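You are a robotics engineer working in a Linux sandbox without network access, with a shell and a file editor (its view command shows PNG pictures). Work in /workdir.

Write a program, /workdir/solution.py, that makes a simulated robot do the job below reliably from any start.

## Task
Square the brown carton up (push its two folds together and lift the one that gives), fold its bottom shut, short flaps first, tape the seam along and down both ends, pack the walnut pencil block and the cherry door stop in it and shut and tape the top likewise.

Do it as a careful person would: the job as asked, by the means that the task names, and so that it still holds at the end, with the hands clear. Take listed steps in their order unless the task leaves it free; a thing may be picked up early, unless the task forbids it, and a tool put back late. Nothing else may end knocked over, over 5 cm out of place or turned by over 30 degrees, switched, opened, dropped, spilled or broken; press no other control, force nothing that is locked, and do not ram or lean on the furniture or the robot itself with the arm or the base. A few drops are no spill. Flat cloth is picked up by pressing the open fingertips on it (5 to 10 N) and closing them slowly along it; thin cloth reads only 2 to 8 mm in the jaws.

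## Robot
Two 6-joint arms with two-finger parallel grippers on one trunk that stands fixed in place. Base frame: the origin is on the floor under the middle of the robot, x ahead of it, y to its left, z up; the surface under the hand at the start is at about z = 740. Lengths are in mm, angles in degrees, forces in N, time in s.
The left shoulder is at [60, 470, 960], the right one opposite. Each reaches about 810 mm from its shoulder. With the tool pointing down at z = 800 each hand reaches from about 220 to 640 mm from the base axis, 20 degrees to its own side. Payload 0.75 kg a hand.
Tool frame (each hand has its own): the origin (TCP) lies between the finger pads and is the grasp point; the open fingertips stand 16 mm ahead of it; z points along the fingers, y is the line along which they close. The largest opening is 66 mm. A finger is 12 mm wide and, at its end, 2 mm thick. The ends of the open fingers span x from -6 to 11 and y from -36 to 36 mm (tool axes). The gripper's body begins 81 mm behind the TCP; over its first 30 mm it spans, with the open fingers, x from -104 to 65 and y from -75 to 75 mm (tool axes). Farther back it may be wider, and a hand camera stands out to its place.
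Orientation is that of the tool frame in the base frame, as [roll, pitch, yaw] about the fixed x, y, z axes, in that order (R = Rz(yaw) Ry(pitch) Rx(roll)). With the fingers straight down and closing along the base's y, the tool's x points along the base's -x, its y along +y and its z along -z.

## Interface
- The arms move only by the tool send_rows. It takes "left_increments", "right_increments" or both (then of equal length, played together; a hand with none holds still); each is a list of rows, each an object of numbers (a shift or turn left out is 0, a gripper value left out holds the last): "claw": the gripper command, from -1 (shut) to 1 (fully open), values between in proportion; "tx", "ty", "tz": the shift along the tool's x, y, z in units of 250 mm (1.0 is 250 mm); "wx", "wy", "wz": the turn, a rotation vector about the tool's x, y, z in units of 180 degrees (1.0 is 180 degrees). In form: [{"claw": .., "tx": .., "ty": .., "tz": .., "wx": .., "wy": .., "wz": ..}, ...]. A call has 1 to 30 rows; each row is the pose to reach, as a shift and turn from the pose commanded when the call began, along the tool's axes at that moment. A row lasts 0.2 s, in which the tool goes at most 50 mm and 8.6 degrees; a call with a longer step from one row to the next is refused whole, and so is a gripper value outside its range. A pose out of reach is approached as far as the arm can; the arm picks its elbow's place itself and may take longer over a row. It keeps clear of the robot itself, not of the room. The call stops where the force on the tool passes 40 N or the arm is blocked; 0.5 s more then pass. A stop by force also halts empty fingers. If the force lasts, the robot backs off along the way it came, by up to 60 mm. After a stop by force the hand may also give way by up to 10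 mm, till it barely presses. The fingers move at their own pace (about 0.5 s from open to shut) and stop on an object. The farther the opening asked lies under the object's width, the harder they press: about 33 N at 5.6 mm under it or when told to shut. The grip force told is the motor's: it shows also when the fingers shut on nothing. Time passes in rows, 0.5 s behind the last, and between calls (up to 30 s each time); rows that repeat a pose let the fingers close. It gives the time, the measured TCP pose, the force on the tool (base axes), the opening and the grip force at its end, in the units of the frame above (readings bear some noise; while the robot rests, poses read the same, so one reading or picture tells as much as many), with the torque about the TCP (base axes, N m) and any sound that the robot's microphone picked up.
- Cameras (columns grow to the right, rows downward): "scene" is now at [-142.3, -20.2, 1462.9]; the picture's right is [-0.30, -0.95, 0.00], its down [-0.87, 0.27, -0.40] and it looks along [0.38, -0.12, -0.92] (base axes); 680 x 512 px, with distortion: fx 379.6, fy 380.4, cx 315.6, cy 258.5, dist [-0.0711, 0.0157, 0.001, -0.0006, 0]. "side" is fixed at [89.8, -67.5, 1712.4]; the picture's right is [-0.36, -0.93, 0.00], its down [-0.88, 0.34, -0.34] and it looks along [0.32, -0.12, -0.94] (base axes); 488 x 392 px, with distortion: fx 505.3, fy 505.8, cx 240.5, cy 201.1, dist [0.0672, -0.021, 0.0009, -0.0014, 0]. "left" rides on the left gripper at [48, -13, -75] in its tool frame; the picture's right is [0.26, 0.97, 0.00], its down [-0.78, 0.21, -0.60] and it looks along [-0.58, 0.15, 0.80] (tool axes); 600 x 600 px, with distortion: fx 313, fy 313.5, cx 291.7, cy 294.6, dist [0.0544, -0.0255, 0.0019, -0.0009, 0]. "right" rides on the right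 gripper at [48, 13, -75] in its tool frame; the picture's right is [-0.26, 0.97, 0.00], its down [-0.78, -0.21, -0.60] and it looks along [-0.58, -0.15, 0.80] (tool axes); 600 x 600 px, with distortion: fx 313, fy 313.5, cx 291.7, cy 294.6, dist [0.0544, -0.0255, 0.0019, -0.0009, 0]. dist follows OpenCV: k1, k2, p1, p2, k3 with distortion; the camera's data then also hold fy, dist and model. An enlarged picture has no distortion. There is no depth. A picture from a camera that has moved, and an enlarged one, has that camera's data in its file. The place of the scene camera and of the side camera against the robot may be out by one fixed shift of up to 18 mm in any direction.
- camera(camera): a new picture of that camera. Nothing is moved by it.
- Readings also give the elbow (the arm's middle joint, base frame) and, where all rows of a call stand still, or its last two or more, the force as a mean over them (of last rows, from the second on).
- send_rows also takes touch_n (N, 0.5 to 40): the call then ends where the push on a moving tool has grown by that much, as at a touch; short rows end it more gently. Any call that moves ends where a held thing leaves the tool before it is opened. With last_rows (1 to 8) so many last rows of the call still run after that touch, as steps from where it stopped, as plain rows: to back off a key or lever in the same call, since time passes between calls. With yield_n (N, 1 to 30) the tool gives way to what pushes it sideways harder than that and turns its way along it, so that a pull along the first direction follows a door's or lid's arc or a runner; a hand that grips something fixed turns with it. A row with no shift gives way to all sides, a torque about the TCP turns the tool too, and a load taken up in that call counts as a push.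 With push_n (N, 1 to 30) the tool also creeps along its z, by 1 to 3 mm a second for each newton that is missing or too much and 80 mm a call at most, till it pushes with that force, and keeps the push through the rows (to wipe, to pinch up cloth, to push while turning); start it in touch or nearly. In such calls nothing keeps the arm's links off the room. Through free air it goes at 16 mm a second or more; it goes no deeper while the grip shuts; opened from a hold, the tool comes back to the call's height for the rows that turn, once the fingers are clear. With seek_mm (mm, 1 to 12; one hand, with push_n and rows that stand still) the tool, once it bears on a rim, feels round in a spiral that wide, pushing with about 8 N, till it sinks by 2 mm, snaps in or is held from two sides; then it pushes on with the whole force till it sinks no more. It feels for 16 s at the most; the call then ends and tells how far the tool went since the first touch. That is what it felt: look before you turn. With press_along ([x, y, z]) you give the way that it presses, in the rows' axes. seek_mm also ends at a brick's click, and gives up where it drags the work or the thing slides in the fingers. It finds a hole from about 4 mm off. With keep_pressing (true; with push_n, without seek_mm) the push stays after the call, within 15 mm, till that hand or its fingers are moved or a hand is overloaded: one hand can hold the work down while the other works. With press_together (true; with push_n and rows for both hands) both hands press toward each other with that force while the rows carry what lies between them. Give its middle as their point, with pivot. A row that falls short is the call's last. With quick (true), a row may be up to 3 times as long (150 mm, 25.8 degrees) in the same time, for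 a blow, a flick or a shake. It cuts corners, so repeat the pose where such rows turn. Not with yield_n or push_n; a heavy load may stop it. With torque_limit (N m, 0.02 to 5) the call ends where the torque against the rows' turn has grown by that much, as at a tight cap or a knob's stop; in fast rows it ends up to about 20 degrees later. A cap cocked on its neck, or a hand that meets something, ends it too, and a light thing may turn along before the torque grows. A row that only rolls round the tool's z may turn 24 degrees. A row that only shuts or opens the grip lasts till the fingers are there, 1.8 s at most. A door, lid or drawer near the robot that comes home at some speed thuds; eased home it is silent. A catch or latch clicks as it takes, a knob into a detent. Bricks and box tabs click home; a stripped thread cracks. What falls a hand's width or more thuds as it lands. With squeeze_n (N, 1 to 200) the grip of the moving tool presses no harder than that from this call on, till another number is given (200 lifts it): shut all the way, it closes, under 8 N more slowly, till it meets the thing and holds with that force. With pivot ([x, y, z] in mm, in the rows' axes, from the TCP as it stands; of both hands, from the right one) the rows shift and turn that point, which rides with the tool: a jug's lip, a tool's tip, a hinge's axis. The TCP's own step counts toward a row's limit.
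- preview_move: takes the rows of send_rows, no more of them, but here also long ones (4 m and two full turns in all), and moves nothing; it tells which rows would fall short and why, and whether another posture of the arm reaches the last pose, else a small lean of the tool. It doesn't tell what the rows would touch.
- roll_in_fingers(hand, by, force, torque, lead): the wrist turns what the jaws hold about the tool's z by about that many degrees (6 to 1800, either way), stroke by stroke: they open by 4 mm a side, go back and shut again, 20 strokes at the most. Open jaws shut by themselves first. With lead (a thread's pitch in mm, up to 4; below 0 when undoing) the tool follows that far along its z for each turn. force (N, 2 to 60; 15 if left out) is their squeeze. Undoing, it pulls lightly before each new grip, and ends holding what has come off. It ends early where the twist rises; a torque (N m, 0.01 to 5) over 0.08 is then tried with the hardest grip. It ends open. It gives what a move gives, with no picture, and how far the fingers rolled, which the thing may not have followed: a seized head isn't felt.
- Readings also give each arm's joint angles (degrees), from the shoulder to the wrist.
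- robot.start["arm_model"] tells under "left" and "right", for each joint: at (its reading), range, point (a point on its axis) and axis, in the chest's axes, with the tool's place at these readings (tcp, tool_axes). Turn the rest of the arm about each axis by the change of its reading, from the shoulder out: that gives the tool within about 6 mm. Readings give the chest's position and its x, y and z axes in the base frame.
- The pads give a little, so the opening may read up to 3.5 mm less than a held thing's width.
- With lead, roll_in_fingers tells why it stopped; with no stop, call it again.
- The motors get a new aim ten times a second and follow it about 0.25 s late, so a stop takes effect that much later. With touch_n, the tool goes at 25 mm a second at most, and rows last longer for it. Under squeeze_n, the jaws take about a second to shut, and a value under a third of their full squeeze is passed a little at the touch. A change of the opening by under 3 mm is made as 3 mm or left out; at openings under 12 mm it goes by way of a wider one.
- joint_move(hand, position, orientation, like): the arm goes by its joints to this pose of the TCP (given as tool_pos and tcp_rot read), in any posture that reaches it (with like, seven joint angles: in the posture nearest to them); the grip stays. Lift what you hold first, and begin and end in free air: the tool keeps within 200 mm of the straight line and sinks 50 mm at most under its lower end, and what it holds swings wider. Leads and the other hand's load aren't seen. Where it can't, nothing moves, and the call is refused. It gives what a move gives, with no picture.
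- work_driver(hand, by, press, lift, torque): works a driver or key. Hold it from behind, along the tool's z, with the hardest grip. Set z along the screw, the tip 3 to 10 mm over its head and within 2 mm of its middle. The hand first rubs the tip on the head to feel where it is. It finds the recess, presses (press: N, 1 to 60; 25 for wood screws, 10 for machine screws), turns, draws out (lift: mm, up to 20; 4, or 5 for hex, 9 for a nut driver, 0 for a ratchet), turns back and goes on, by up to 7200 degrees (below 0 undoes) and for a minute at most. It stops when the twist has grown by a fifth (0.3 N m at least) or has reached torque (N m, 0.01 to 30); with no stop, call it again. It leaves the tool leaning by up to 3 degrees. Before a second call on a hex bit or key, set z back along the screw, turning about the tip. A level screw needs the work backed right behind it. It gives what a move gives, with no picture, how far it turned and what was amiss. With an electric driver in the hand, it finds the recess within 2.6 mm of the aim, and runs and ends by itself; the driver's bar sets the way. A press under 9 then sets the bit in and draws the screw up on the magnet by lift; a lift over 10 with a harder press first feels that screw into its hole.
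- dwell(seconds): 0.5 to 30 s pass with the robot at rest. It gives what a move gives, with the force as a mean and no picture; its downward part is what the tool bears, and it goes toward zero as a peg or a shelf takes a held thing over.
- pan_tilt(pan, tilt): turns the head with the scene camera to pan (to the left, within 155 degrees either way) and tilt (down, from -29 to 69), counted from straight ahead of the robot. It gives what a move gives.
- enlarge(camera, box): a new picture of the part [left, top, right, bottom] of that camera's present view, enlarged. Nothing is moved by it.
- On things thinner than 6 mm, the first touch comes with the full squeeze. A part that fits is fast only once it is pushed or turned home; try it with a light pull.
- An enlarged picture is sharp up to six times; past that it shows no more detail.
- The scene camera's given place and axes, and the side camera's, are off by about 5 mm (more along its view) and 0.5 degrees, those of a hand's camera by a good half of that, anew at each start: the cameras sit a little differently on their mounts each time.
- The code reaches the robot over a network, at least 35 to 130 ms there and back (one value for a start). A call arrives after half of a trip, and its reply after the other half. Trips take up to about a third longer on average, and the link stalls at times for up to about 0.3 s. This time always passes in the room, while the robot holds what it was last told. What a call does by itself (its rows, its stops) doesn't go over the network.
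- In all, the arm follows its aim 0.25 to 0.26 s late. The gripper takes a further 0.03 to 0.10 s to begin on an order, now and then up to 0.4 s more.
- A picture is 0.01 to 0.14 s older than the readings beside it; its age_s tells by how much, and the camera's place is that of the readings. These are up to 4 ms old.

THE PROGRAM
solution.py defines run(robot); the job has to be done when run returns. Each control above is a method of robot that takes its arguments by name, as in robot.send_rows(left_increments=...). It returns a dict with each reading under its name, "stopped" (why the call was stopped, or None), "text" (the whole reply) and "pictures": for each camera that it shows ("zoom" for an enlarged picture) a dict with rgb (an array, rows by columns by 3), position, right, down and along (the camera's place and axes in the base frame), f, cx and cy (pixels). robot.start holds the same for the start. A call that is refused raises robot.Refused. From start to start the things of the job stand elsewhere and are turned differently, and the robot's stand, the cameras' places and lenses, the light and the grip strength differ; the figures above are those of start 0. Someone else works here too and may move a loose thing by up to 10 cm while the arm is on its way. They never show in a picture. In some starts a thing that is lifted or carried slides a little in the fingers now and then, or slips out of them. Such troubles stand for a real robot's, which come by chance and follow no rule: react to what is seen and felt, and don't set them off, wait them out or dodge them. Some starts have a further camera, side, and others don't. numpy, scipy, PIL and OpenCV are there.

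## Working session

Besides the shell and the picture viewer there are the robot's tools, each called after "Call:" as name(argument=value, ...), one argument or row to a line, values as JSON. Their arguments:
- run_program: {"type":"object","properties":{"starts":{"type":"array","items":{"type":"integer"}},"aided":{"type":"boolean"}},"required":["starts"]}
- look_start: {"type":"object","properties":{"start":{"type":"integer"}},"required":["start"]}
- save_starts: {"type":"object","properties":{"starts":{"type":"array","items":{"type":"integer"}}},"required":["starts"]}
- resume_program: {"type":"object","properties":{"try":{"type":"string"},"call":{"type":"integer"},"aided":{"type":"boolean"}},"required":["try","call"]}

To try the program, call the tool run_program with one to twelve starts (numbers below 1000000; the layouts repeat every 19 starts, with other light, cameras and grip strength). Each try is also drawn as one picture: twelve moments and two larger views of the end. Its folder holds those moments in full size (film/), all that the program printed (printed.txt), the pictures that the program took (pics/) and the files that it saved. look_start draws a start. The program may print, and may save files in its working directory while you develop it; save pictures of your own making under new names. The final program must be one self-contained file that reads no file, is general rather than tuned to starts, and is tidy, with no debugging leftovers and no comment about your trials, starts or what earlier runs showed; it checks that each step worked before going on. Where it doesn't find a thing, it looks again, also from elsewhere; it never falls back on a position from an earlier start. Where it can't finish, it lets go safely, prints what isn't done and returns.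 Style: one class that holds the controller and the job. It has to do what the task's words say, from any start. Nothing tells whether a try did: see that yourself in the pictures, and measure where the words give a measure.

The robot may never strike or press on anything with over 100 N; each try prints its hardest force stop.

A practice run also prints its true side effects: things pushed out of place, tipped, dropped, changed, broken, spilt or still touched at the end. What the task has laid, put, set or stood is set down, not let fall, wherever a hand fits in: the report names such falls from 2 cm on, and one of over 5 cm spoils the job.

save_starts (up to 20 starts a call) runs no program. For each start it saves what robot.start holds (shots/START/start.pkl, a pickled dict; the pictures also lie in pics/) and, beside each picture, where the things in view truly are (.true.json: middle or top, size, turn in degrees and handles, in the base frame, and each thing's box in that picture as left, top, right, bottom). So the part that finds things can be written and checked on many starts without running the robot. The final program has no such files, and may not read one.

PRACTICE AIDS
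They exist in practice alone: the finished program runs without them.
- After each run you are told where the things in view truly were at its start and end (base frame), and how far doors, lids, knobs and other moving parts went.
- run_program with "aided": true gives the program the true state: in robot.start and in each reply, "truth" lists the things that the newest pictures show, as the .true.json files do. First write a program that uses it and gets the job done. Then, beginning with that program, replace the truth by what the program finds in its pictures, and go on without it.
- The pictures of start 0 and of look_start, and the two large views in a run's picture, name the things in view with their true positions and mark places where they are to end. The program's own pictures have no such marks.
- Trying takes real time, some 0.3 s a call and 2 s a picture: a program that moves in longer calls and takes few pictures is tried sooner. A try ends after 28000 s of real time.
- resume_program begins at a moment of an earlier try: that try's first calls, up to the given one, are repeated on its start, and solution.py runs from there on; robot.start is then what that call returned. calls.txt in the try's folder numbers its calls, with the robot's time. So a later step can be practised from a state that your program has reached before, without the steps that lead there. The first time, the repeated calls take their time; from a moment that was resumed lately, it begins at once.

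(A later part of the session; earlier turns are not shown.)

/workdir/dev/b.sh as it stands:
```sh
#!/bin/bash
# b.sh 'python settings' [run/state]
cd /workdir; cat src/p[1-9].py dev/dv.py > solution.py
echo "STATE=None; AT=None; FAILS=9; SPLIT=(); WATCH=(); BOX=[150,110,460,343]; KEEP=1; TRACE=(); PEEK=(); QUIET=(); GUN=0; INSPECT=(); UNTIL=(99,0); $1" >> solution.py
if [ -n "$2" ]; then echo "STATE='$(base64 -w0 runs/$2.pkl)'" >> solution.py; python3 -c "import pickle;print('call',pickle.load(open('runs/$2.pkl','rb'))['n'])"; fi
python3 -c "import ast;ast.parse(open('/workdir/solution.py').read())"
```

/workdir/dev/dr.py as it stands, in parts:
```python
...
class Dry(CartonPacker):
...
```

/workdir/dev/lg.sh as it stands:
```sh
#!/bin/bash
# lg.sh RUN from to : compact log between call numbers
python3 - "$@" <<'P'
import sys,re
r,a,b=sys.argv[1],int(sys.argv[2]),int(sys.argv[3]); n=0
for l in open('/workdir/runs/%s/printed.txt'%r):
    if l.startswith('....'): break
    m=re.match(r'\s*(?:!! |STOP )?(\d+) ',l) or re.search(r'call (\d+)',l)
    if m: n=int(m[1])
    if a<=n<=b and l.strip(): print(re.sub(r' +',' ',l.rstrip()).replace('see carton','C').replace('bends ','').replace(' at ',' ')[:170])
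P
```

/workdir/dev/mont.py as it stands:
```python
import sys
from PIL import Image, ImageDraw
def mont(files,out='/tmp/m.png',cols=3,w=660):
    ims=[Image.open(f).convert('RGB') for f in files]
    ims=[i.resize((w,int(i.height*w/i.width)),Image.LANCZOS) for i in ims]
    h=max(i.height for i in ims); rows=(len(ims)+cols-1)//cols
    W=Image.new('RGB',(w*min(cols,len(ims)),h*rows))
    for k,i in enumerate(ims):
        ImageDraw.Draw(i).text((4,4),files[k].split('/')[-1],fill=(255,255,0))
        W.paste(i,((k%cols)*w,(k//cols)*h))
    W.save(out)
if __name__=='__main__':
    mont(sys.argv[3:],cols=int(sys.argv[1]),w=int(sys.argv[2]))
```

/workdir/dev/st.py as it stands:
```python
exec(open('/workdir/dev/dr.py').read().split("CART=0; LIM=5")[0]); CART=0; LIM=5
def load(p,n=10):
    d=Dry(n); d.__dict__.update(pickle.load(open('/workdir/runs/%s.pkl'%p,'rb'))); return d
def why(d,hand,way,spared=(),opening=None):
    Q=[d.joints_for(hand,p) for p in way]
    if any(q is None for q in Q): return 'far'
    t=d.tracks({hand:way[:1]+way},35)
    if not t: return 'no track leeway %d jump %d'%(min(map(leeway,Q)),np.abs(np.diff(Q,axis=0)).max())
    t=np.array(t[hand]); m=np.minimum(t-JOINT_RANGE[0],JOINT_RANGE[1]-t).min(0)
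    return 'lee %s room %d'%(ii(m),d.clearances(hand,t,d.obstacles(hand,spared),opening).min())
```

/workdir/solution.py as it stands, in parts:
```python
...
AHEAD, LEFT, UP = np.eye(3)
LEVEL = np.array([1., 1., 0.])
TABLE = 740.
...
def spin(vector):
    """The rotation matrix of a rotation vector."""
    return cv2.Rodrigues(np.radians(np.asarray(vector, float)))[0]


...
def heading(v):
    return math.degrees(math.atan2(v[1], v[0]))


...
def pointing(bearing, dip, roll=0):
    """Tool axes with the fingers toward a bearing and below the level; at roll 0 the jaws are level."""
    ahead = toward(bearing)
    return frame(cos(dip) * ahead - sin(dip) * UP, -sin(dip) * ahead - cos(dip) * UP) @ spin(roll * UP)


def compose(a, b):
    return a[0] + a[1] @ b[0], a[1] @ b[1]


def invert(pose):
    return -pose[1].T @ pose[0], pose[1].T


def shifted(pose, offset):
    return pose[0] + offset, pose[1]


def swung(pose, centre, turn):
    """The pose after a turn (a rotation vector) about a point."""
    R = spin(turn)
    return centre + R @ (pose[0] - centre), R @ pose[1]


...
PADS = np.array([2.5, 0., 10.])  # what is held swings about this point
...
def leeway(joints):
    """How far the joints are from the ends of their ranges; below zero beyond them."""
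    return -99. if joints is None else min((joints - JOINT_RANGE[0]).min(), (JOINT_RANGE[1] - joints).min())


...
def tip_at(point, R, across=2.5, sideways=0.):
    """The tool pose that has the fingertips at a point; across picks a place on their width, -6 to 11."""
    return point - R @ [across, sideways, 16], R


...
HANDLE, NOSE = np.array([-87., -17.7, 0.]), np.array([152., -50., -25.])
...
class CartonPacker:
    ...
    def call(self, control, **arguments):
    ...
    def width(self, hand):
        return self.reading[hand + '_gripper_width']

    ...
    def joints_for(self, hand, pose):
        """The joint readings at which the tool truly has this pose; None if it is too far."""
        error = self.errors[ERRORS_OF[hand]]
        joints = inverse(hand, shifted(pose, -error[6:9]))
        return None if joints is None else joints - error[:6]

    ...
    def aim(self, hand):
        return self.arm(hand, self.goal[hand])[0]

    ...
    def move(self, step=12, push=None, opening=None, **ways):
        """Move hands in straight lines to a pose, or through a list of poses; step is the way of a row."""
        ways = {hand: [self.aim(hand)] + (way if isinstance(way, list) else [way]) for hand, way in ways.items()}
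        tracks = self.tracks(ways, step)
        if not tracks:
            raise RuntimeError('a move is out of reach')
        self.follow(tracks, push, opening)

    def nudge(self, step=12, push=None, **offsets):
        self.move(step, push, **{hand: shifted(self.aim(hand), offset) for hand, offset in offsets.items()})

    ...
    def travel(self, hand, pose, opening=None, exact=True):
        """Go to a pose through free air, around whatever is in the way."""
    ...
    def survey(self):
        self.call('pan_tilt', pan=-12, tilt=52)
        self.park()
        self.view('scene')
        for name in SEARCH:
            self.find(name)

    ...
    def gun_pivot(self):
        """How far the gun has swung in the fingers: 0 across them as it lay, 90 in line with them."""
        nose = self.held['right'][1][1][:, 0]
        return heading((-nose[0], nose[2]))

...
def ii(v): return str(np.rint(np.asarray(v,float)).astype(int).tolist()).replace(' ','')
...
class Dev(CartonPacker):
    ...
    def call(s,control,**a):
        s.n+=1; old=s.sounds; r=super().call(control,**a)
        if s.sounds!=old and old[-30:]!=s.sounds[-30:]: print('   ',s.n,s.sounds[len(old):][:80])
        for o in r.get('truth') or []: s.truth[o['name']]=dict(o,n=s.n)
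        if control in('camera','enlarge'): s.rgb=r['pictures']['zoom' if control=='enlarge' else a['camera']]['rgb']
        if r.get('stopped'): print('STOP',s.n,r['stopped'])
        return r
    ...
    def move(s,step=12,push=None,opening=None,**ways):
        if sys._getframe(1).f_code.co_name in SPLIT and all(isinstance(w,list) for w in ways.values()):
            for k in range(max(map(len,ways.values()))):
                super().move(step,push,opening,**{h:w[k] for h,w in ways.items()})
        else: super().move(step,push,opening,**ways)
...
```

View /tmp/m.png

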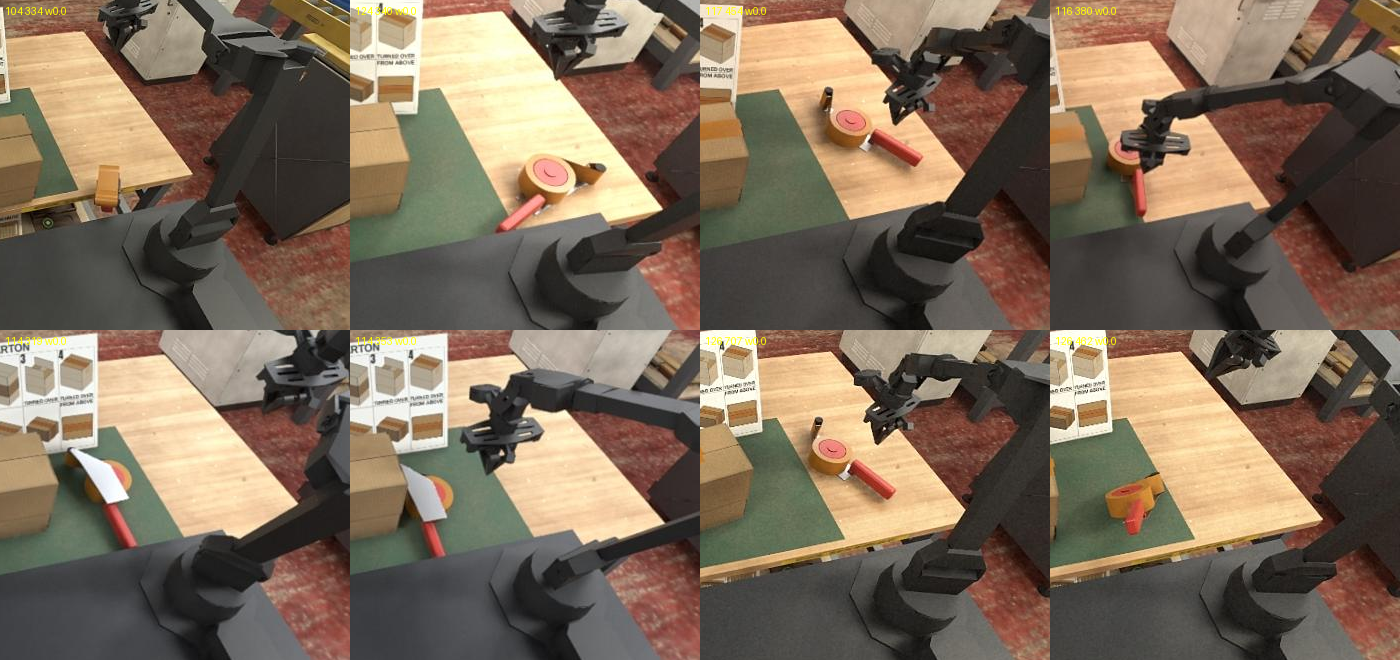

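```bash
cd /workdir; cat > dev/ex1.py <<'P'
def run(robot):
    d=Dev(robot); d.log=[]; import io,contextlib
    def quiet(f,*a):
        with contextlib.redirect_stdout(io.StringIO()): return f(*a)
    def note():
        quiet(d.see_gun,'right'); h=d.held['right'][1]; p=compose(invert(h),(PADS,np.eye(3)))[0]
        out.append('%d:%d/%d/%.1f'%(d.gun_pivot(),p[0],p[2],d.width('right')))
    d.step_name=''; quiet(d.survey); quiet(d.calibrate,4)
    for mode,height,x in VARIANTS:
        out=[]
        try:
            gun=quiet(d.find,'tape gun'); d.gun_home=d.gun_home or gun['pose']; H=np.array([x,-17.7,0]); fw=gun['pose'][1][:,0]
            hold=tip_at(compose(gun['pose'],(H,np.eye(3)))[0]*LEVEL+(TABLE+height)*UP,pointing(heading(fw),90))
            quiet(d.pick,'right','tape gun',[shifted(hold,65*UP),hold],56,14,30,H); note()
            if mode=='slow':
                for k in range(7): d.nudge(14,right=(290*UP+20*fw)/7); note()
            elif mode=='fast': d.nudge(14,right=290*UP+20*fw); note()
            if mode=='arc':
                nose=compose(gun['pose'],(NOSE,np.eye(3)))[0]; pads=compose(hold,(PADS,np.eye(3)))[0]
                for k in range(1,5):
                    way=[swung(swung(hold,pads,-PIV*q*gun['pose'][1][:,1]),nose,45*q*gun['pose'][1][:,1]) for q in((k-.5)/4,k/4)]
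                    d.move(8,right=way); note()
                d.nudge(10,right=60*UP); note()
            for _ in range(5):
                if d.gun_pivot()>86: break
                d.move(8,right=(d.aim('right')[0],d.aim('right')[1]@spin(-np.clip(90-d.gun_pivot(),8,20)*LEFT))); note()
            out.append('| dwell'); d.call('dwell',seconds=20); note()
            back=d.aim('right'); out.append('travel')
            for k in range(2):
                d.travel('right',shifted((back[0],pointing(90,70,90)),[0,0,40])); note(); d.travel('right',back); note()
            quiet(d.put_away)
        except (RuntimeError,robot.Refused) as e:
            out.append('!! %d %s'%(d.n,e)); quiet(d.back_off)
        d.log.append('%s %d %d F%d: '%(mode,height,x,0)+' '.join(out)); print(d.log[-1])
    print('.'*2500)
PIV=90
VARIANTS=[('slow',20,-87),('slow',8,-87),('arc',12,-78),('fast',8,-75),('slow',8,-72),('fast',14,-87)]
P
dev/b.sh "FAILS=7"; cat dev/ex1.py >> solution.py; python3 - <<'P'
import sys; sys.argv=['x']
exec(open('/workdir/dev/st.py').read())
for n in (10,0,3,9):
    d=Dry(n); d.survey(); gun=d.things['tape gun']; H=np.array([-78,-17.7,0]); fw=gun['pose'][1][:,0]
    hold=tip_at(compose(gun['pose'],(H,np.eye(3)))[0]*LEVEL+(TABLE+12)*UP,pointing(heading(fw),90))
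    nose=compose(gun['pose'],(NOSE,np.eye(3)))[0]; pads=compose(hold,(PADS,np.eye(3)))[0]
    way=[swung(swung(hold,pads,-90*q*gun['pose'][1][:,1]),nose,45*q*gun['pose'][1][:,1]) for q in np.linspace(0,1,9)]
    print(n,why(d,'right',way,('tape gun','table'),22),ii(way[-1][0]),way[-1][1][:,2], [leeway(d.joints_for('right',(way[-1][0]+100*UP,pointing(90,70,r)))) for r in (90,-90)])
P
```

```text
10 lee [164,53,35,112,4,105] room 60 [423,-517,925] [ 0.7 -0.  -0.7] [np.float64(37.5788875947034), np.float64(14.191324063729013)]
0 lee [127,53,37,107,24,73] room 40 [360,-648,925] [ 0.7  0.  -0.7] [np.float64(30.731022697326893), np.float64(30.731022697326893)]
3 lee [139,47,50,112,30,72] room 60 [439,-595,925] [ 0.7  0.3 -0.7] [np.float64(31.71805792120405), np.float64(22.190271816470812)]
9 lee [170,37,63,118,17,102] room 60 [554,-456,925] [ 0.7  0.2 -0.7] [np.float64(30.428977174288605), np.float64(-0.2744623853541839)]
```

Call:
run_program(
  starts=[124,114,117],
  aided=true,
)

```text
start 124: the program ran to its end; ended at 692 s after 354 calls; force stops 0; side effects: none; picture: runs/092_start124/film.png
truly, at the start (base frame, mm): brown carton middle [396.0, -148.0, 742.0], turned -96.0 degrees; walnut pencil block middle [483.0, 112.0, 759.0], turned 60.0 degrees; brown carton inside top [351.0, -143.0, 818.0], turned -96.0 degrees; cherry door stop middle [347.0, 109.0, 757.0], turned 14.0 degrees; brown carton left wall middle [399.0, -118.0, 748.0], turned to 2.0 degrees (shut 90.0, open 0.0); brown carton front bottom flap middle [307.0, -139.0, 742.0], turned to 0.0 degrees (shut 90.0, open 0.0); brown carton back wall middle [381.0, -297.0, 751.0], turned to 178.0 degrees (shut 90.0, open 0.0); brown carton left bottom flap middle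 [314.0, -109.0, 748.0], turned to 0.0 degrees (shut 90.0, open 0.0); brown carton back bottom flap middle [293.0, -288.0, 751.0], turned to 0.0 degrees (shut 90.0, open 0.0); brown carton front top flap middle [484.0, -156.0, 742.0], turned to 0.0 degrees (shut 90.0, open 0.0); brown carton left top flap middle [483.0, -126.0, 748.0], turned to 0.0 degrees (shut 90.0, open 0.0); brown carton back top flap middle [469.0, -306.0, 751.0], turned to 0.0 degrees (shut 90.0, open 0.0); red tape gun middle [428.0, -499.0, 769.0], turned -1.0 degrees; carton leaflet middle [714.0, -190.0, 873.0], turned -99.0 degrees
truly, at the end (base frame, mm): walnut pencil block middle [483.0, 112.0, 759.0], turned 60.0 degrees; brown carton inside top [351.0, -143.0, 818.0], turned -96.0 degrees; cherry door stop middle [347.0, 109.0, 757.0], turned 14.0 degrees; red tape gun middle [428.0, -495.0, 769.0], turned -1.0 degrees; blue buffing cloth middle [601.0, 355.0, 758.0], its own corners [[492.0, 326.0, 741.0], [600.0, 352.0, 741.0], [721.0, 422.0, 741.0], [624.0, 291.0, 741.0]], 26% lying open; brown carton right wall middle [378.0, -327.0, 744.0], turned to 2.0 degrees (shut 90.0, open 0.0); brown carton right bottom flap middle [293.0, -318.0, 744.0], turned to -0.0 degrees (shut 90.0, open 0.0); brown carton right top flap middle [462.0, -335.0, 744.0], turned to -0.0 degrees (shut 90.0, open 0.0); brown carton back wall middle [381.0, -297.0, 751.0], turned to 178.0 degrees (shut 90.0, open 0.0); brown carton back bottom flap middle [293.0, -288.0, 751.0], turned to 0.0 degrees (shut 90.0, open 0.0); brown carton back top flap middle [469.0, -306.0, 751.0], turned to 0.0 degrees (shut 90.0, open 0.0)
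truly, parts that move: brown carton left wall turns from 90 (shut) to 0 (open) degrees: 2 at the start, 2 to 2 on the way, 2 at the end; brown carton front bottom flap turns from 90 (shut) to 0 (open) degrees: 0 at the start, 0 to 0 on the way, 0 at the end; brown carton back wall turns from 90 (shut) to 0 (open) degrees: 178 at the start, 178 to 178 on the way, 178 at the end; brown carton left bottom flap turns from 90 (shut) to 0 (open) degrees: 0 at the start, 0 to 0 on the way, 0 at the end; brown carton back bottom flap turns from 90 (shut) to 0 (open) degrees: 0 at the start, 0 to 0 on the way, 0 at the end; brown carton front top flap turns from 90 (shut) to 0 (open) degrees: 0 at the start, 0 to 0 on the way, 0 at the end; brown carton left top flap turns from 90 (shut) to 0 (open) degrees: 0 at the start, 0 to 0 on the way, 0 at the end; brown carton back top flap turns from 90 (shut) to 0 (open) degrees: 0 at the start, 0 to 0 on the way, 0 at the end
..............................................................................................................................................................................................................................................................................................................................................................................................................................................................................................................................................................................................................................................................................................................................................................................................................................................................................................................................................................................................................................................................................................................................................................................................................................................................................................................................................................................................................................................................................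.....................................................................................................................................................................................................................................................................................................................................................................................................................................................................................................................................................................................................................................................................................................................................................................................................................................................................................................................................................................................................................................................................................................................

start 114: the program ran to its end; ended at 650 s after 317 calls; force stops 0; side effects: none; picture: runs/092_start114/film.png
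truly, at the start (base frame, mm): brown carton middle [345.0, -280.0, 742.0], turned -90.0 degrees; walnut pencil block middle [436.0, 89.0, 759.0], turned 95.0 degrees; brown carton inside top [300.0, -280.0, 818.0], turned -90.0 degrees; cherry door stop middle [293.0, 77.0, 757.0], turned -125.0 degrees; brown carton back wall middle [345.0, -430.0, 751.0], turned to 178.0 degrees (shut 90.0, open 0.0); brown carton back top flap middle [434.0, -430.0, 751.0], turned to 0.0 degrees (shut 90.0, open 0.0); brown carton left wall middle [345.0, -250.0, 748.0], turned to 2.0 degrees (shut 90.0, open 0.0); brown carton back bottom flap middle [256.0, -430.0, 751.0], turned to 0.0 degrees (shut 90.0, open 0.0); brown carton left top flap middle [430.0, -250.0, 748.0], turned to 0.0 degrees (shut 90.0, open 0.0); brown carton left bottom flap middle [260.0, -250.0, 748.0], turned to 0.0 degrees (shut 90.0, open 0.0); red tape gun middle [365.0, -630.0, 769.0], turned 0.0 degrees; brown carton front top flap middle [434.0, -280.0, 742.0], turned to 0.0 degrees (shut 90.0, open 0.0); brown carton front bottom flap middle [256.0, -280.0, 742.0], turned to 0.0 degrees (shut 90.0, open 0.0); carton leaflet middle [645.0, -280.0, 873.0], turned -90.0 degrees; blue buffing cloth middle [551.0, 255.0, 758.0], its own corners [[442.0, 226.0, 741.0], [550.0, 252.0, 741.0], [671.0, 322.0, 741.0], [574.0, 191.0, 741.0]], 26% lying open
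truly, at the end (base frame, mm): brown carton middle [324.0, -258.0, 742.0], turned -85.0 degrees; walnut pencil block middle [436.0, 89.0, 759.0], turned 95.0 degrees; brown carton inside top [280.0, -262.0, 818.0], turned -85.0 degrees; cherry door stop middle [293.0, 77.0, 757.0], turned -125.0 degrees; red tape gun middle [366.0, -638.0, 769.0], turned -1.0 degrees; brown carton right wall middle [340.0, -437.0, 744.0], turned to 2.0 degrees (shut 90.0, open 0.0); brown carton right bottom flap middle [256.0, -445.0, 744.0], turned to 0.1 degrees (shut 90.0, open 0.0); brown carton back wall middle [338.0, -407.0, 751.0], turned to 178.0 degrees (shut 90.0, open 0.0); brown carton back bottom flap middle [249.0, -415.0, 751.0], turned to 0.3 degrees (shut 90.0, open 0.0); brown carton right top flap middle [425.0, -429.0, 745.0], turned to 0.3 degrees (shut 90.0, open 0.0); brown carton back top flap middle [426.0, -399.0, 751.0], turned to -0.4 degrees (shut 90.0, open 0.0); blue buffing cloth middle [551.0, 255.0, 758.0], its own corners [[442.0, 226.0, 741.0], [550.0, 252.0, 741.0], [671.0, 322.0, 741.0], [574.0, 191.0, 741.0]], 26% lying open; brown carton front bottom flap middle [236.0, -266.0, 742.0], turned to 0.4 degrees (shut 90.0, open 0.0)
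truly, parts that move: brown carton back wall turns from 90 (shut) to 0 (open) degrees: 178 at the start, 178 to 178 on the way, 178 at the end; brown carton back top flap turns from 90 (shut) to 0 (open) degrees: 0 at the start, -0.4 to 0 on the way, -0.4 at the end; brown carton left wall turns from 90 (shut) to 0 (open) degrees: 2 at the start, 2 to 2 on the way, 2 at the end; brown carton back bottom flap turns from 90 (shut) to 0 (open) degrees: 0 at the start, 0 to 0.4 on the way, 0.3 at the end; brown carton left top flap turns from 90 (shut) to 0 (open) degrees: 0 at the start, 0 to 0.1 on the way, 0.1 at the end; brown carton left bottom flap turns from 90 (shut) to 0 (open) degrees: 0 at the start, -0.1 to 0 on the way, -0 at the end; brown carton front top flap turns from 90 (shut) to 0 (open) degrees: 0 at the start, 0 to 0.4 on the way, 0.3 at the end; brown carton front bottom flap turns from 90 (shut) to 0 (open) degrees: 0 at the start, 0 to 0.4 on the way, 0.4 at the end
....................................................................................................................................................................................................................................................................................................................................................................................................................................................................................................................................................................................................................................................................................................................................................................................................................................................................................................................................................................................................................................................................................................................................................................................................................................................................................................................................................................................................................................................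...............................................................................................................................................................................................................................................................................................................................................................................................................................................................................................................................................................................................................................................................................................................................................................................................................................................................................................................................................................................................................................................................................................................................................

start 117: the program ran to its end; ended at 550 s after 290 calls; force stops 0; side effects: order gun is still touched; picture: runs/092_start117/film.png
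truly, at the start (base frame, mm): brown carton middle [434.0, -149.0, 742.0], turned -112.0 degrees; walnut pencil block middle [444.0, 143.0, 759.0], turned -122.0 degrees; brown carton inside top [393.0, -133.0, 818.0], turned -112.0 degrees; cherry door stop middle [318.0, 141.0, 757.0], turned -94.0 degrees; brown carton front bottom flap middle [352.0, -117.0, 742.0], turned to 0.0 degrees (shut 90.0, open 0.0); brown carton left bottom flap middle [366.0, -90.0, 748.0], turned to 0.0 degrees (shut 90.0, open 0.0); brown carton left wall middle [445.0, -121.0, 748.0], turned to 2.0 degrees (shut 90.0, open 0.0); brown carton back bottom flap middle [296.0, -256.0, 751.0], turned to 0.0 degrees (shut 90.0, open 0.0); brown carton back wall middle [379.0, -289.0, 751.0], turned to 178.0 degrees (shut 90.0, open 0.0); brown carton left top flap middle [524.0, -153.0, 748.0], turned to 0.0 degrees (shut 90.0, open 0.0); brown carton front top flap middle [517.0, -182.0, 742.0], turned to 0.0 degrees (shut 90.0, open 0.0); brown carton back top flap middle [461.0, -321.0, 751.0], turned to 0.0 degrees (shut 90.0, open 0.0); carton leaflet middle [702.0, -127.0, 873.0], turned -106.0 degrees; blue buffing cloth middle [601.0, 355.0, 758.0], its own corners [[492.0, 326.0, 741.0], [600.0, 352.0, 741.0], [721.0, 422.0, 741.0], [624.0, 291.0, 741.0]], 26% lying open
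truly, at the end (base frame, mm): brown carton middle [434.0, -149.0, 742.0], turned -112.0 degrees; walnut pencil block middle [444.0, 143.0, 759.0], turned -122.0 degrees; brown carton inside top [393.0, -133.0, 818.0], turned -112.0 degrees; cherry door stop middle [318.0, 141.0, 757.0], turned -94.0 degrees; red tape gun middle [446.0, -579.0, 982.0], turned 15.0 degrees; brown carton back top flap middle [461.0, -321.0, 751.0], turned to 0.0 degrees (shut 90.0, open 0.0); brown carton back wall middle [379.0, -289.0, 751.0], turned to 178.0 degrees (shut 90.0, open 0.0)
truly, parts that move: brown carton front bottom flap turns from 90 (shut) to 0 (open) degrees: 0 at the start, 0 to 0 on the way, 0 at the end; brown carton left bottom flap turns from 90 (shut) to 0 (open) degrees: 0 at the start, 0 to 0 on the way, 0 at the end; brown carton left wall turns from 90 (shut) to 0 (open) degrees: 2 at the start, 2 to 2 on the way, 2 at the end; brown carton back bottom flap turns from 90 (shut) to 0 (open) degrees: 0 at the start, 0 to 0 on the way, 0 at the end; brown carton back wall turns from 90 (shut) to 0 (open) degrees: 178 at the start, 178 to 178 on the way, 178 at the end; brown carton left top flap turns from 90 (shut) to 0 (open) degrees: 0 at the start, 0 to 0 on the way, 0 at the end; brown carton front top flap turns from 90 (shut) to 0 (open) degrees: 0 at the start, 0 to 0 on the way, 0 at the end; brown carton back top flap turns from 90 (shut) to 0 (open) degrees: 0 at the start, 0 to 0 on the way, 0 at the end
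................................................................................................................................................................................................................................................................................................................................................................................................................................................................................................................................................................................................................................................................................................................................................................................................................................................................................................................................................................................................................................................................................................................................................................................................................................................................................................................................................................................................................................................................................................................................................................................................................................................................................................................................................................................................................................................................................................................................................................................................................................................................................................................................................................................................................................................................................................................................................................................................................................................................................................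...................................................................................................
```

```bash
cd /workdir; for r in 124 114 117; do echo $r; grep -v "^\.\.\." runs/092_start$r/printed.txt | cut -c1-330; done
```

```text
124
slow 20 -87 F0: 0:-89/-1/21.8 9:-88/-1/22.0 19:-90/-1/22.0 31:-90/-1/22.0 44:-92/-1/22.0 63:-93/-2/21.8 68:-92/0/21.8 76:-94/-5/21.8 84:-95/-3/22.0 90:-96/-3/22.0 | dwell 92:-97/-3/21.8 travel 92:-95/-2/21.8 92:-95/-3/21.8 92:-94/-2/21.8 92:-94/-2/21.8
slow 8 -87 F0: 0:-86/-13/21.8 9:-86/-14/22.0 19:-89/-13/22.0 31:-89/-14/22.0 39:-90/-12/22.0 61:-90/-14/22.0 84:-90/-15/21.8 84:-91/-15/21.8 84:-91/-14/21.8 93:-90/-15/22.0 | dwell 94:-90/-15/21.8 travel 94:-90/-15/21.8 94:-91/-15/21.8 94:-91/-15/21.8 94:-90/-15/21.8
arc 12 -78 F0: -1:-80/-10/21.8 20:-80/-10/22.0 42:-82/-10/22.0 63:-84/-12/22.0 86:-85/-12/22.0 112:-86/-12/22.0 | dwell 118:-86/-13/21.8 travel 113:-87/-13/21.8 125:-85/-14/21.8 114:-87/-13/21.8 127:-86/-16/21.8
fast 8 -75 F0: 0:-75/-13/21.8 85:-77/-13/21.8 85:-77/-14/21.8 92:-78/-13/22.0 | dwell 93:-78/-14/21.8 travel 93:-80/-14/21.8 93:-81/-14/21.8 93:-81/-15/21.8 93:-81/-15/21.8
slow 8 -72 F0: 0:-72/-13/21.8 9:-72/-13/22.0 20:-75/-13/22.0 32:-74/-13/22.0 26:-75/-12/22.0 70:-76/-14/22.0 78:-76/-14/21.8 78:-77/-14/21.8 89:-79/-15/21.8 | dwell 89:-79/-15/21.8 travel 90:-80/-15/21.8 90:-79/-14/21.8 90:-79/-15/21.8 89:-79/-15/21.8
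fast 14 -87 F0: 0:-87/-8/21.8 75:-88/-6/21.8 86:-89/-8/22.0 | dwell 87:-93/-8/21.8 travel 87:-95/-8/21.8 87:-98/-9/21.8 90:-98/-9/21.8 90:-99/-9/21.8
114
slow 20 -87 F0: 0:-84/-2/21.9 8:-86/-1/21.9 19:-87/-1/21.9 30:-88/0/21.9 44:-89/-2/21.9 61:-91/-2/21.9 60:-90/-4/21.6 59:-90/-4/21.6 77:-91/-3/21.9 93:-92/-5/21.9 | dwell 93:-92/-5/21.6 travel 93:-92/-5/21.6 94:-92/-5/21.6 93:-93/-5/21.6 94:-93/-5/21.6
slow 8 -87 F0: 0:-86/-14/21.9 8:-86/-12/21.9 18:-86/-12/21.9 30:-87/-12/21.9 45:-87/-12/21.9 63:-88/-14/21.9 60:-89/-11/21.9 77:-91/-17/21.6 85:-93/-17/21.9 93:-89/-17/21.9 | dwell 94:-89/-17/21.6 travel 94:-88/-17/21.6 94:-88/-17/21.9 94:-88/-17/21.6 94:-88/-17/21.9
arc 12 -78 F0: 0:-77/-10/21.6 20:-78/-9/21.9 41:-78/-7/21.9 61:-78/-6/21.9 89:-80/-13/21.9 111:-80/-14/21.9 | dwell 112:-80/-14/21.6 travel 111:-79/-13/21.6 111:-78/-12/21.6 111:-79/-13/21.6 112:-80/-14/21.6
    214 heard: thud
STOP 214 stopped in row 21 (right hand): the held thing left the tool; the commanded pose is now the measured one
fast 8 -75 F0: 0:-72/-14/21.6 !! 214 the tape gun has slipped out of the hand
slow 8 -72 F0: 69:-70/10/23.2 49:-70/10/21.9 49:-70/10/21.9 1:-70/9/21.9 49:-70/10/21.9 49:-70/10/21.9 11:-69/9/21.6 12:-69/8/21.6 18:-68/6/21.9 100:-74/4/21.9 | dwell 62:-74/3/21.6 travel 64:-74/3/21.6 64:-74/2/21.9 51:-74/1/21.6 62:-74/0/21.6
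fast 14 -87 F0: 0:-85/-7/21.9 64:-84/-4/21.6 88:-88/-10/21.9 | dwell 88:-92/-11/21.6 travel 89:-91/-11/21.6 89:-93/-10/21.6 89:-92/-11/21.6 89:-92/-11/21.6
117
slow 20 -87 F0: 0:-85/0/21.8 8:-86/0/21.8 19:-85/0/21.8 31:-86/0/21.8 45:-88/0/21.8 68:-89/-2/21.8 65:-89/-3/21.8 66:-88/-3/21.8 83:-90/-3/21.8 95:-89/-2/22.1 | dwell 96:-90/-3/21.8 travel 95:-89/-3/21.8 96:-89/-3/21.8 96:-88/-3/21.8 96:-89/-2/21.8
slow 8 -87 F0: 0:-88/-13/21.8 8:-88/-11/21.8 19:-86/-13/21.8 30:-86/-13/21.8 40:-88/-13/21.8 59:-89/-12/22.1 75:-90/-9/21.8 80:-92/-12/21.8 81:-92/-12/21.8 93:-91/-12/21.8 | dwell 93:-90/-12/21.8 travel 93:-90/-12/21.8 93:-90/-12/21.8 93:-89/-12/21.8 93:-90/-12/21.8
arc 12 -78 F0: 0:-77/-9/21.8 21:-78/-10/21.8 42:-79/-10/21.8 70:-82/-14/21.8 89:-84/-14/21.8 120:-80/-14/21.8 | dwell 120:-81/-15/21.8 travel 117:-80/-17/21.8 118:-80/-15/21.8 119:-80/-16/21.8 119:-79/-14/21.8
fast 8 -75 F0: 0:-77/-14/21.8 58:-76/-15/21.8 58:-76/-15/21.8 59:-77/-13/21.8 58:-76/-15/21.8 58:-77/-15/21.8 57:-77/-15/21.8 | dwell 57:-77/-15/21.8 travel 57:-78/-15/21.8 58:-77/-15/21.8 124:-80/-19/21.8 121:-80/-18/21.8 !! 248 the tape gun is not to be seen in the hand
slow 8 -72 F0: !! 266 the tape gun is not to be seen
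fast 14 -87 F0: !! 284 the tape gun is not to be seen
```

```bash
cd /workdir; dev/lg.sh 091_start111 725 775 | cut -c1-130; echo; dev/lg.sh 091_start120 30 140 | cut -c1-90 | head -14; echo; grep -h " tape \(scene\|right\)" runs/091_*/printed.txt; dev/lg.sh 091_start126 520 613 | grep " C " | cut -c1-50; dev/lg.sh 091_start111 395 505 | grep " C " | cut -c1-50
```

```text
 726 C 0.69 [412,-148,889] yaw 91 [88,90,90,90,90,0,-1,-1,-1] true [88,90,90,90,90,0,1,0,0] err [-2,7,2] [-3,7,3]
 734 C 0.77 [393,-150,819] yaw 91 [88,90,90,90,90,0,0,-1,-1] true [88,?,?,90,?,?,?,0,0] err [2,8,0] [1,8,0]
== 11_1 stand_up call 734 t 1533 cpu 116
 735 C 0.77 [393,-150,819] yaw 91 [88,90,90,90,90,0,0,-1,-1] true [88,?,?,90,?,?,?,0,0] err [2,9,0] [1,8,0]
 741 C 0.76 [393,-150,819] yaw 91 [88,90,90,90,90,0,0,-1,-1] true [88,90,90,90,90,0,1,0,0] err [2,9,0] [1,8,0]
 750 C 0.79 [399,-151,793] yaw 88 [87,90,90,90,90,0,0,-1,-1] true [88,90,90,90,90,0,0,0,0] err [-1,8,2] [0,8,1]
== 12_0 pack call 750 t 1574 cpu 118
 751 C 0.80 [399,-151,793] yaw 88 [87,90,90,90,90,0,-1,0,-1] true [88,?,?,?,?,?,?,0,0] err [-1,8,2]
 752 see door stop 0.85 [408,79,757] yaw -91 err [0,8,0] 0 tilt 0/0
 755 see door stop 0.01 FAIL [407,78,757] yaw -90 err [49,-29,0] -1 tilt 0/0
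!! 756 12_0 the door stop is no longer where it was pack:1840 hand_over:1753 pick:1570 [88,90,90,90,90,0,0,?,0]
== 12_0 pack call 759 t 1593 cpu 120
 760 C 0.80 [399,-151,793] yaw 88 [87,90,90,90,90,0,-1,0,-1] true [88,90,90,90,90,0,0,0,0] err [-2,8,2] [0,8,1]
 761 see door stop 0.04 FAIL [398,77,757] yaw -91 err [40,-30,0] -2 tilt 0/0
 762 search door stop 0.95 [358,116,757] yaw -89 err [0,9,0] 0 tilt 0/0
 763 see door stop 0.89 [357,115,757] yaw -89 err [-1,8,0] 0 tilt 0/0
 768 see door stop 0.84 [357,115,757] yaw -89 err [-1,8,0] 0 tilt 0/0

 41 C 0.75 [399,-361,746] yaw -81 [2,0,0,0,0,0,0,1,0] true [2,0,0,0,0,0,0,0,0] err [4,-11,
 cal [-0.4 0.1 -0.2 1.3 0.4 0.9 1. -0.9 -2.5 -0.2 1.9 0.9 0.1 -0.3 -0. ] [ 0.2 0.2 -0.1 -0
 [395,-351,746] yaw -81 [2,0,0,0,0,0,0,0,0] true [2,0,0,0,0,0,0,0,0] err [0,-1,0] [2,0,1]
== 2_0 bring_near call 41 t 92 cpu 11
 42 see leaflet 0.69 [731,-259,872] yaw -91
 43 C 0.76 [394,-351,746] yaw -81 [2,0,0,0,0,0,0,0,0] true [2,0,0,0,0,?,0,?,0] err [-1,-1,
 44 see tape gun 0.66 [440,-623,768] yaw 5 err [4,-2,-1] 0 tilt 0/0
 45 see pencil block 0.89 [549,-11,759] yaw 31 err [-5,-1,0] 0 tilt 0/0
 46 see door stop 0.84 [382,120,757] yaw 87 err [-5,-3,0] 0 tilt 0/0
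 47 C 0.77 [394,-351,747] yaw -81 [2,0,0,0,0,0,0,0,0] true [2,0,0,0,0,?,0,?,0] err [-1,-1,
 51 C 0.74 [393,-351,747] yaw -81 [3,0,0,0,0,0,0,0,0] true [2,0,0,0,0,0,0,0,0] err [-2,-1,
 60 C 0.77 [374,-313,746] yaw -82 [3,0,0,0,0,0,0,1,0] true [2,0,0,0,0,0,0,0,0] err [0,-2,0
 67 C 0.80 [374,-313,746] yaw -82 [2,0,0,0,0,0,0,1,0] true [2,0,0,0,0,0,0,0,0] err [0,-2,0
 79 C 0.74 [372,-313,747] yaw -82 [3,0,0,0,0,0,0,1,0] true [2,0,0,0,0,0,0,0,0] err [-1,-1,

  420 tape scene True [34,52,35,53,-1,1,-1,1]
  435 tape right True [61,65,57,61,0,1,-1,2]
  700 tape scene True [32,52,35,51,-1,2,-1,1]
  714 tape right True [59,63,58,63,-1,2,-2,0]
  349 tape scene True [21,45,24,47,-1,1,-1,1]
  364 tape right True [59,62,60,61,0,1,-1,0]
  484 tape scene True [23,43,26,45,0,1,-1,0]
  499 tape right True [61,63,60,62,1,2,-1,0]
  353 tape scene False [11,38,11,38,-1,1,-1,1]
  458 tape scene True [32,52,32,50,-1,1,-2,1]
  522 tape right True [57,61,58,62,0,1,-1,0]
 520 C 0.69 [402,-48,865] yaw -92 [87,90,90,90,90,
 524 C 0.70 [402,-48,865] yaw -92 [87,90,90,90,90,
 525 C 0.70 [402,-48,865] yaw -92 [87,90,90,90,90,
 534 C 0.68 [402,-48,865] yaw -92 [87,90,90,90,90,
 541 C 0.72 [372,-178,866] yaw -30 [87,90,90,90,90
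 550 C 0.76 [372,-178,866] yaw -30 [87,90,90,90,90
 557 C 0.78 [387,-155,866] yaw 53 [87,90,90,90,90,
 567 C 0.77 [387,-156,865] yaw 53 [88,90,90,90,90,
 574 C 0.77 [432,-141,866] yaw 96 [87,90,90,90,90,
 581 C 0.77 [432,-141,866] yaw 96 [87,90,90,90,90,
 588 C 0.77 [431,-145,866] yaw 96 [87,90,90,90,90,
 591 C 0.77 [431,-145,866] yaw 96 [87,90,90,90,90,
 592 C 0.77 [431,-145,866] yaw 96 [87,90,90,90,90,
 612 C 0.81 [432,-145,865] yaw 97 [87,90,90,90,90,
 419 C 0.67 [390,-139,868] yaw -91 [87,90,90,90,90
 433 C 0.68 [390,-139,868] yaw -91 [87,90,90,90,90
 437 C 0.67 [391,-139,867] yaw -91 [87,90,90,90,90
 438 C 0.68 [391,-139,867] yaw -91 [87,90,90,90,90
 445 C 0.68 [391,-139,867] yaw -91 [88,90,90,90,90
 452 C 0.73 [402,-137,867] yaw -29 [88,90,90,90,90
 459 C 0.74 [401,-136,868] yaw -29 [88,90,90,90,90
 466 C 0.77 [388,-160,867] yaw 58 [88,90,90,90,90,
 473 C 0.75 [387,-159,867] yaw 58 [87,90,90,90,90,
 480 C 0.76 [417,-147,868] yaw 96 [88,90,90,90,90,
 483 C 0.76 [417,-147,867] yaw 96 [88,90,90,90,90,
 484 C 0.76 [417,-147,867] yaw 96 [88,90,90,90,90,
 504 C 0.78 [417,-147,867] yaw 96 [88,90,90,90,90,
```

```bash
cd /workdir; python3 dev/mont.py 3 440 runs/091_start110/fail0336.jpg runs/091_start121/t0353s.jpg runs/091_start124/fail0396.jpg runs/091_start124/fail0376.jpg runs/091_start111/fail0756.jpg $(ls runs/091_start115/t*r.jpg | head -1)
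```

```text
(no output)
```

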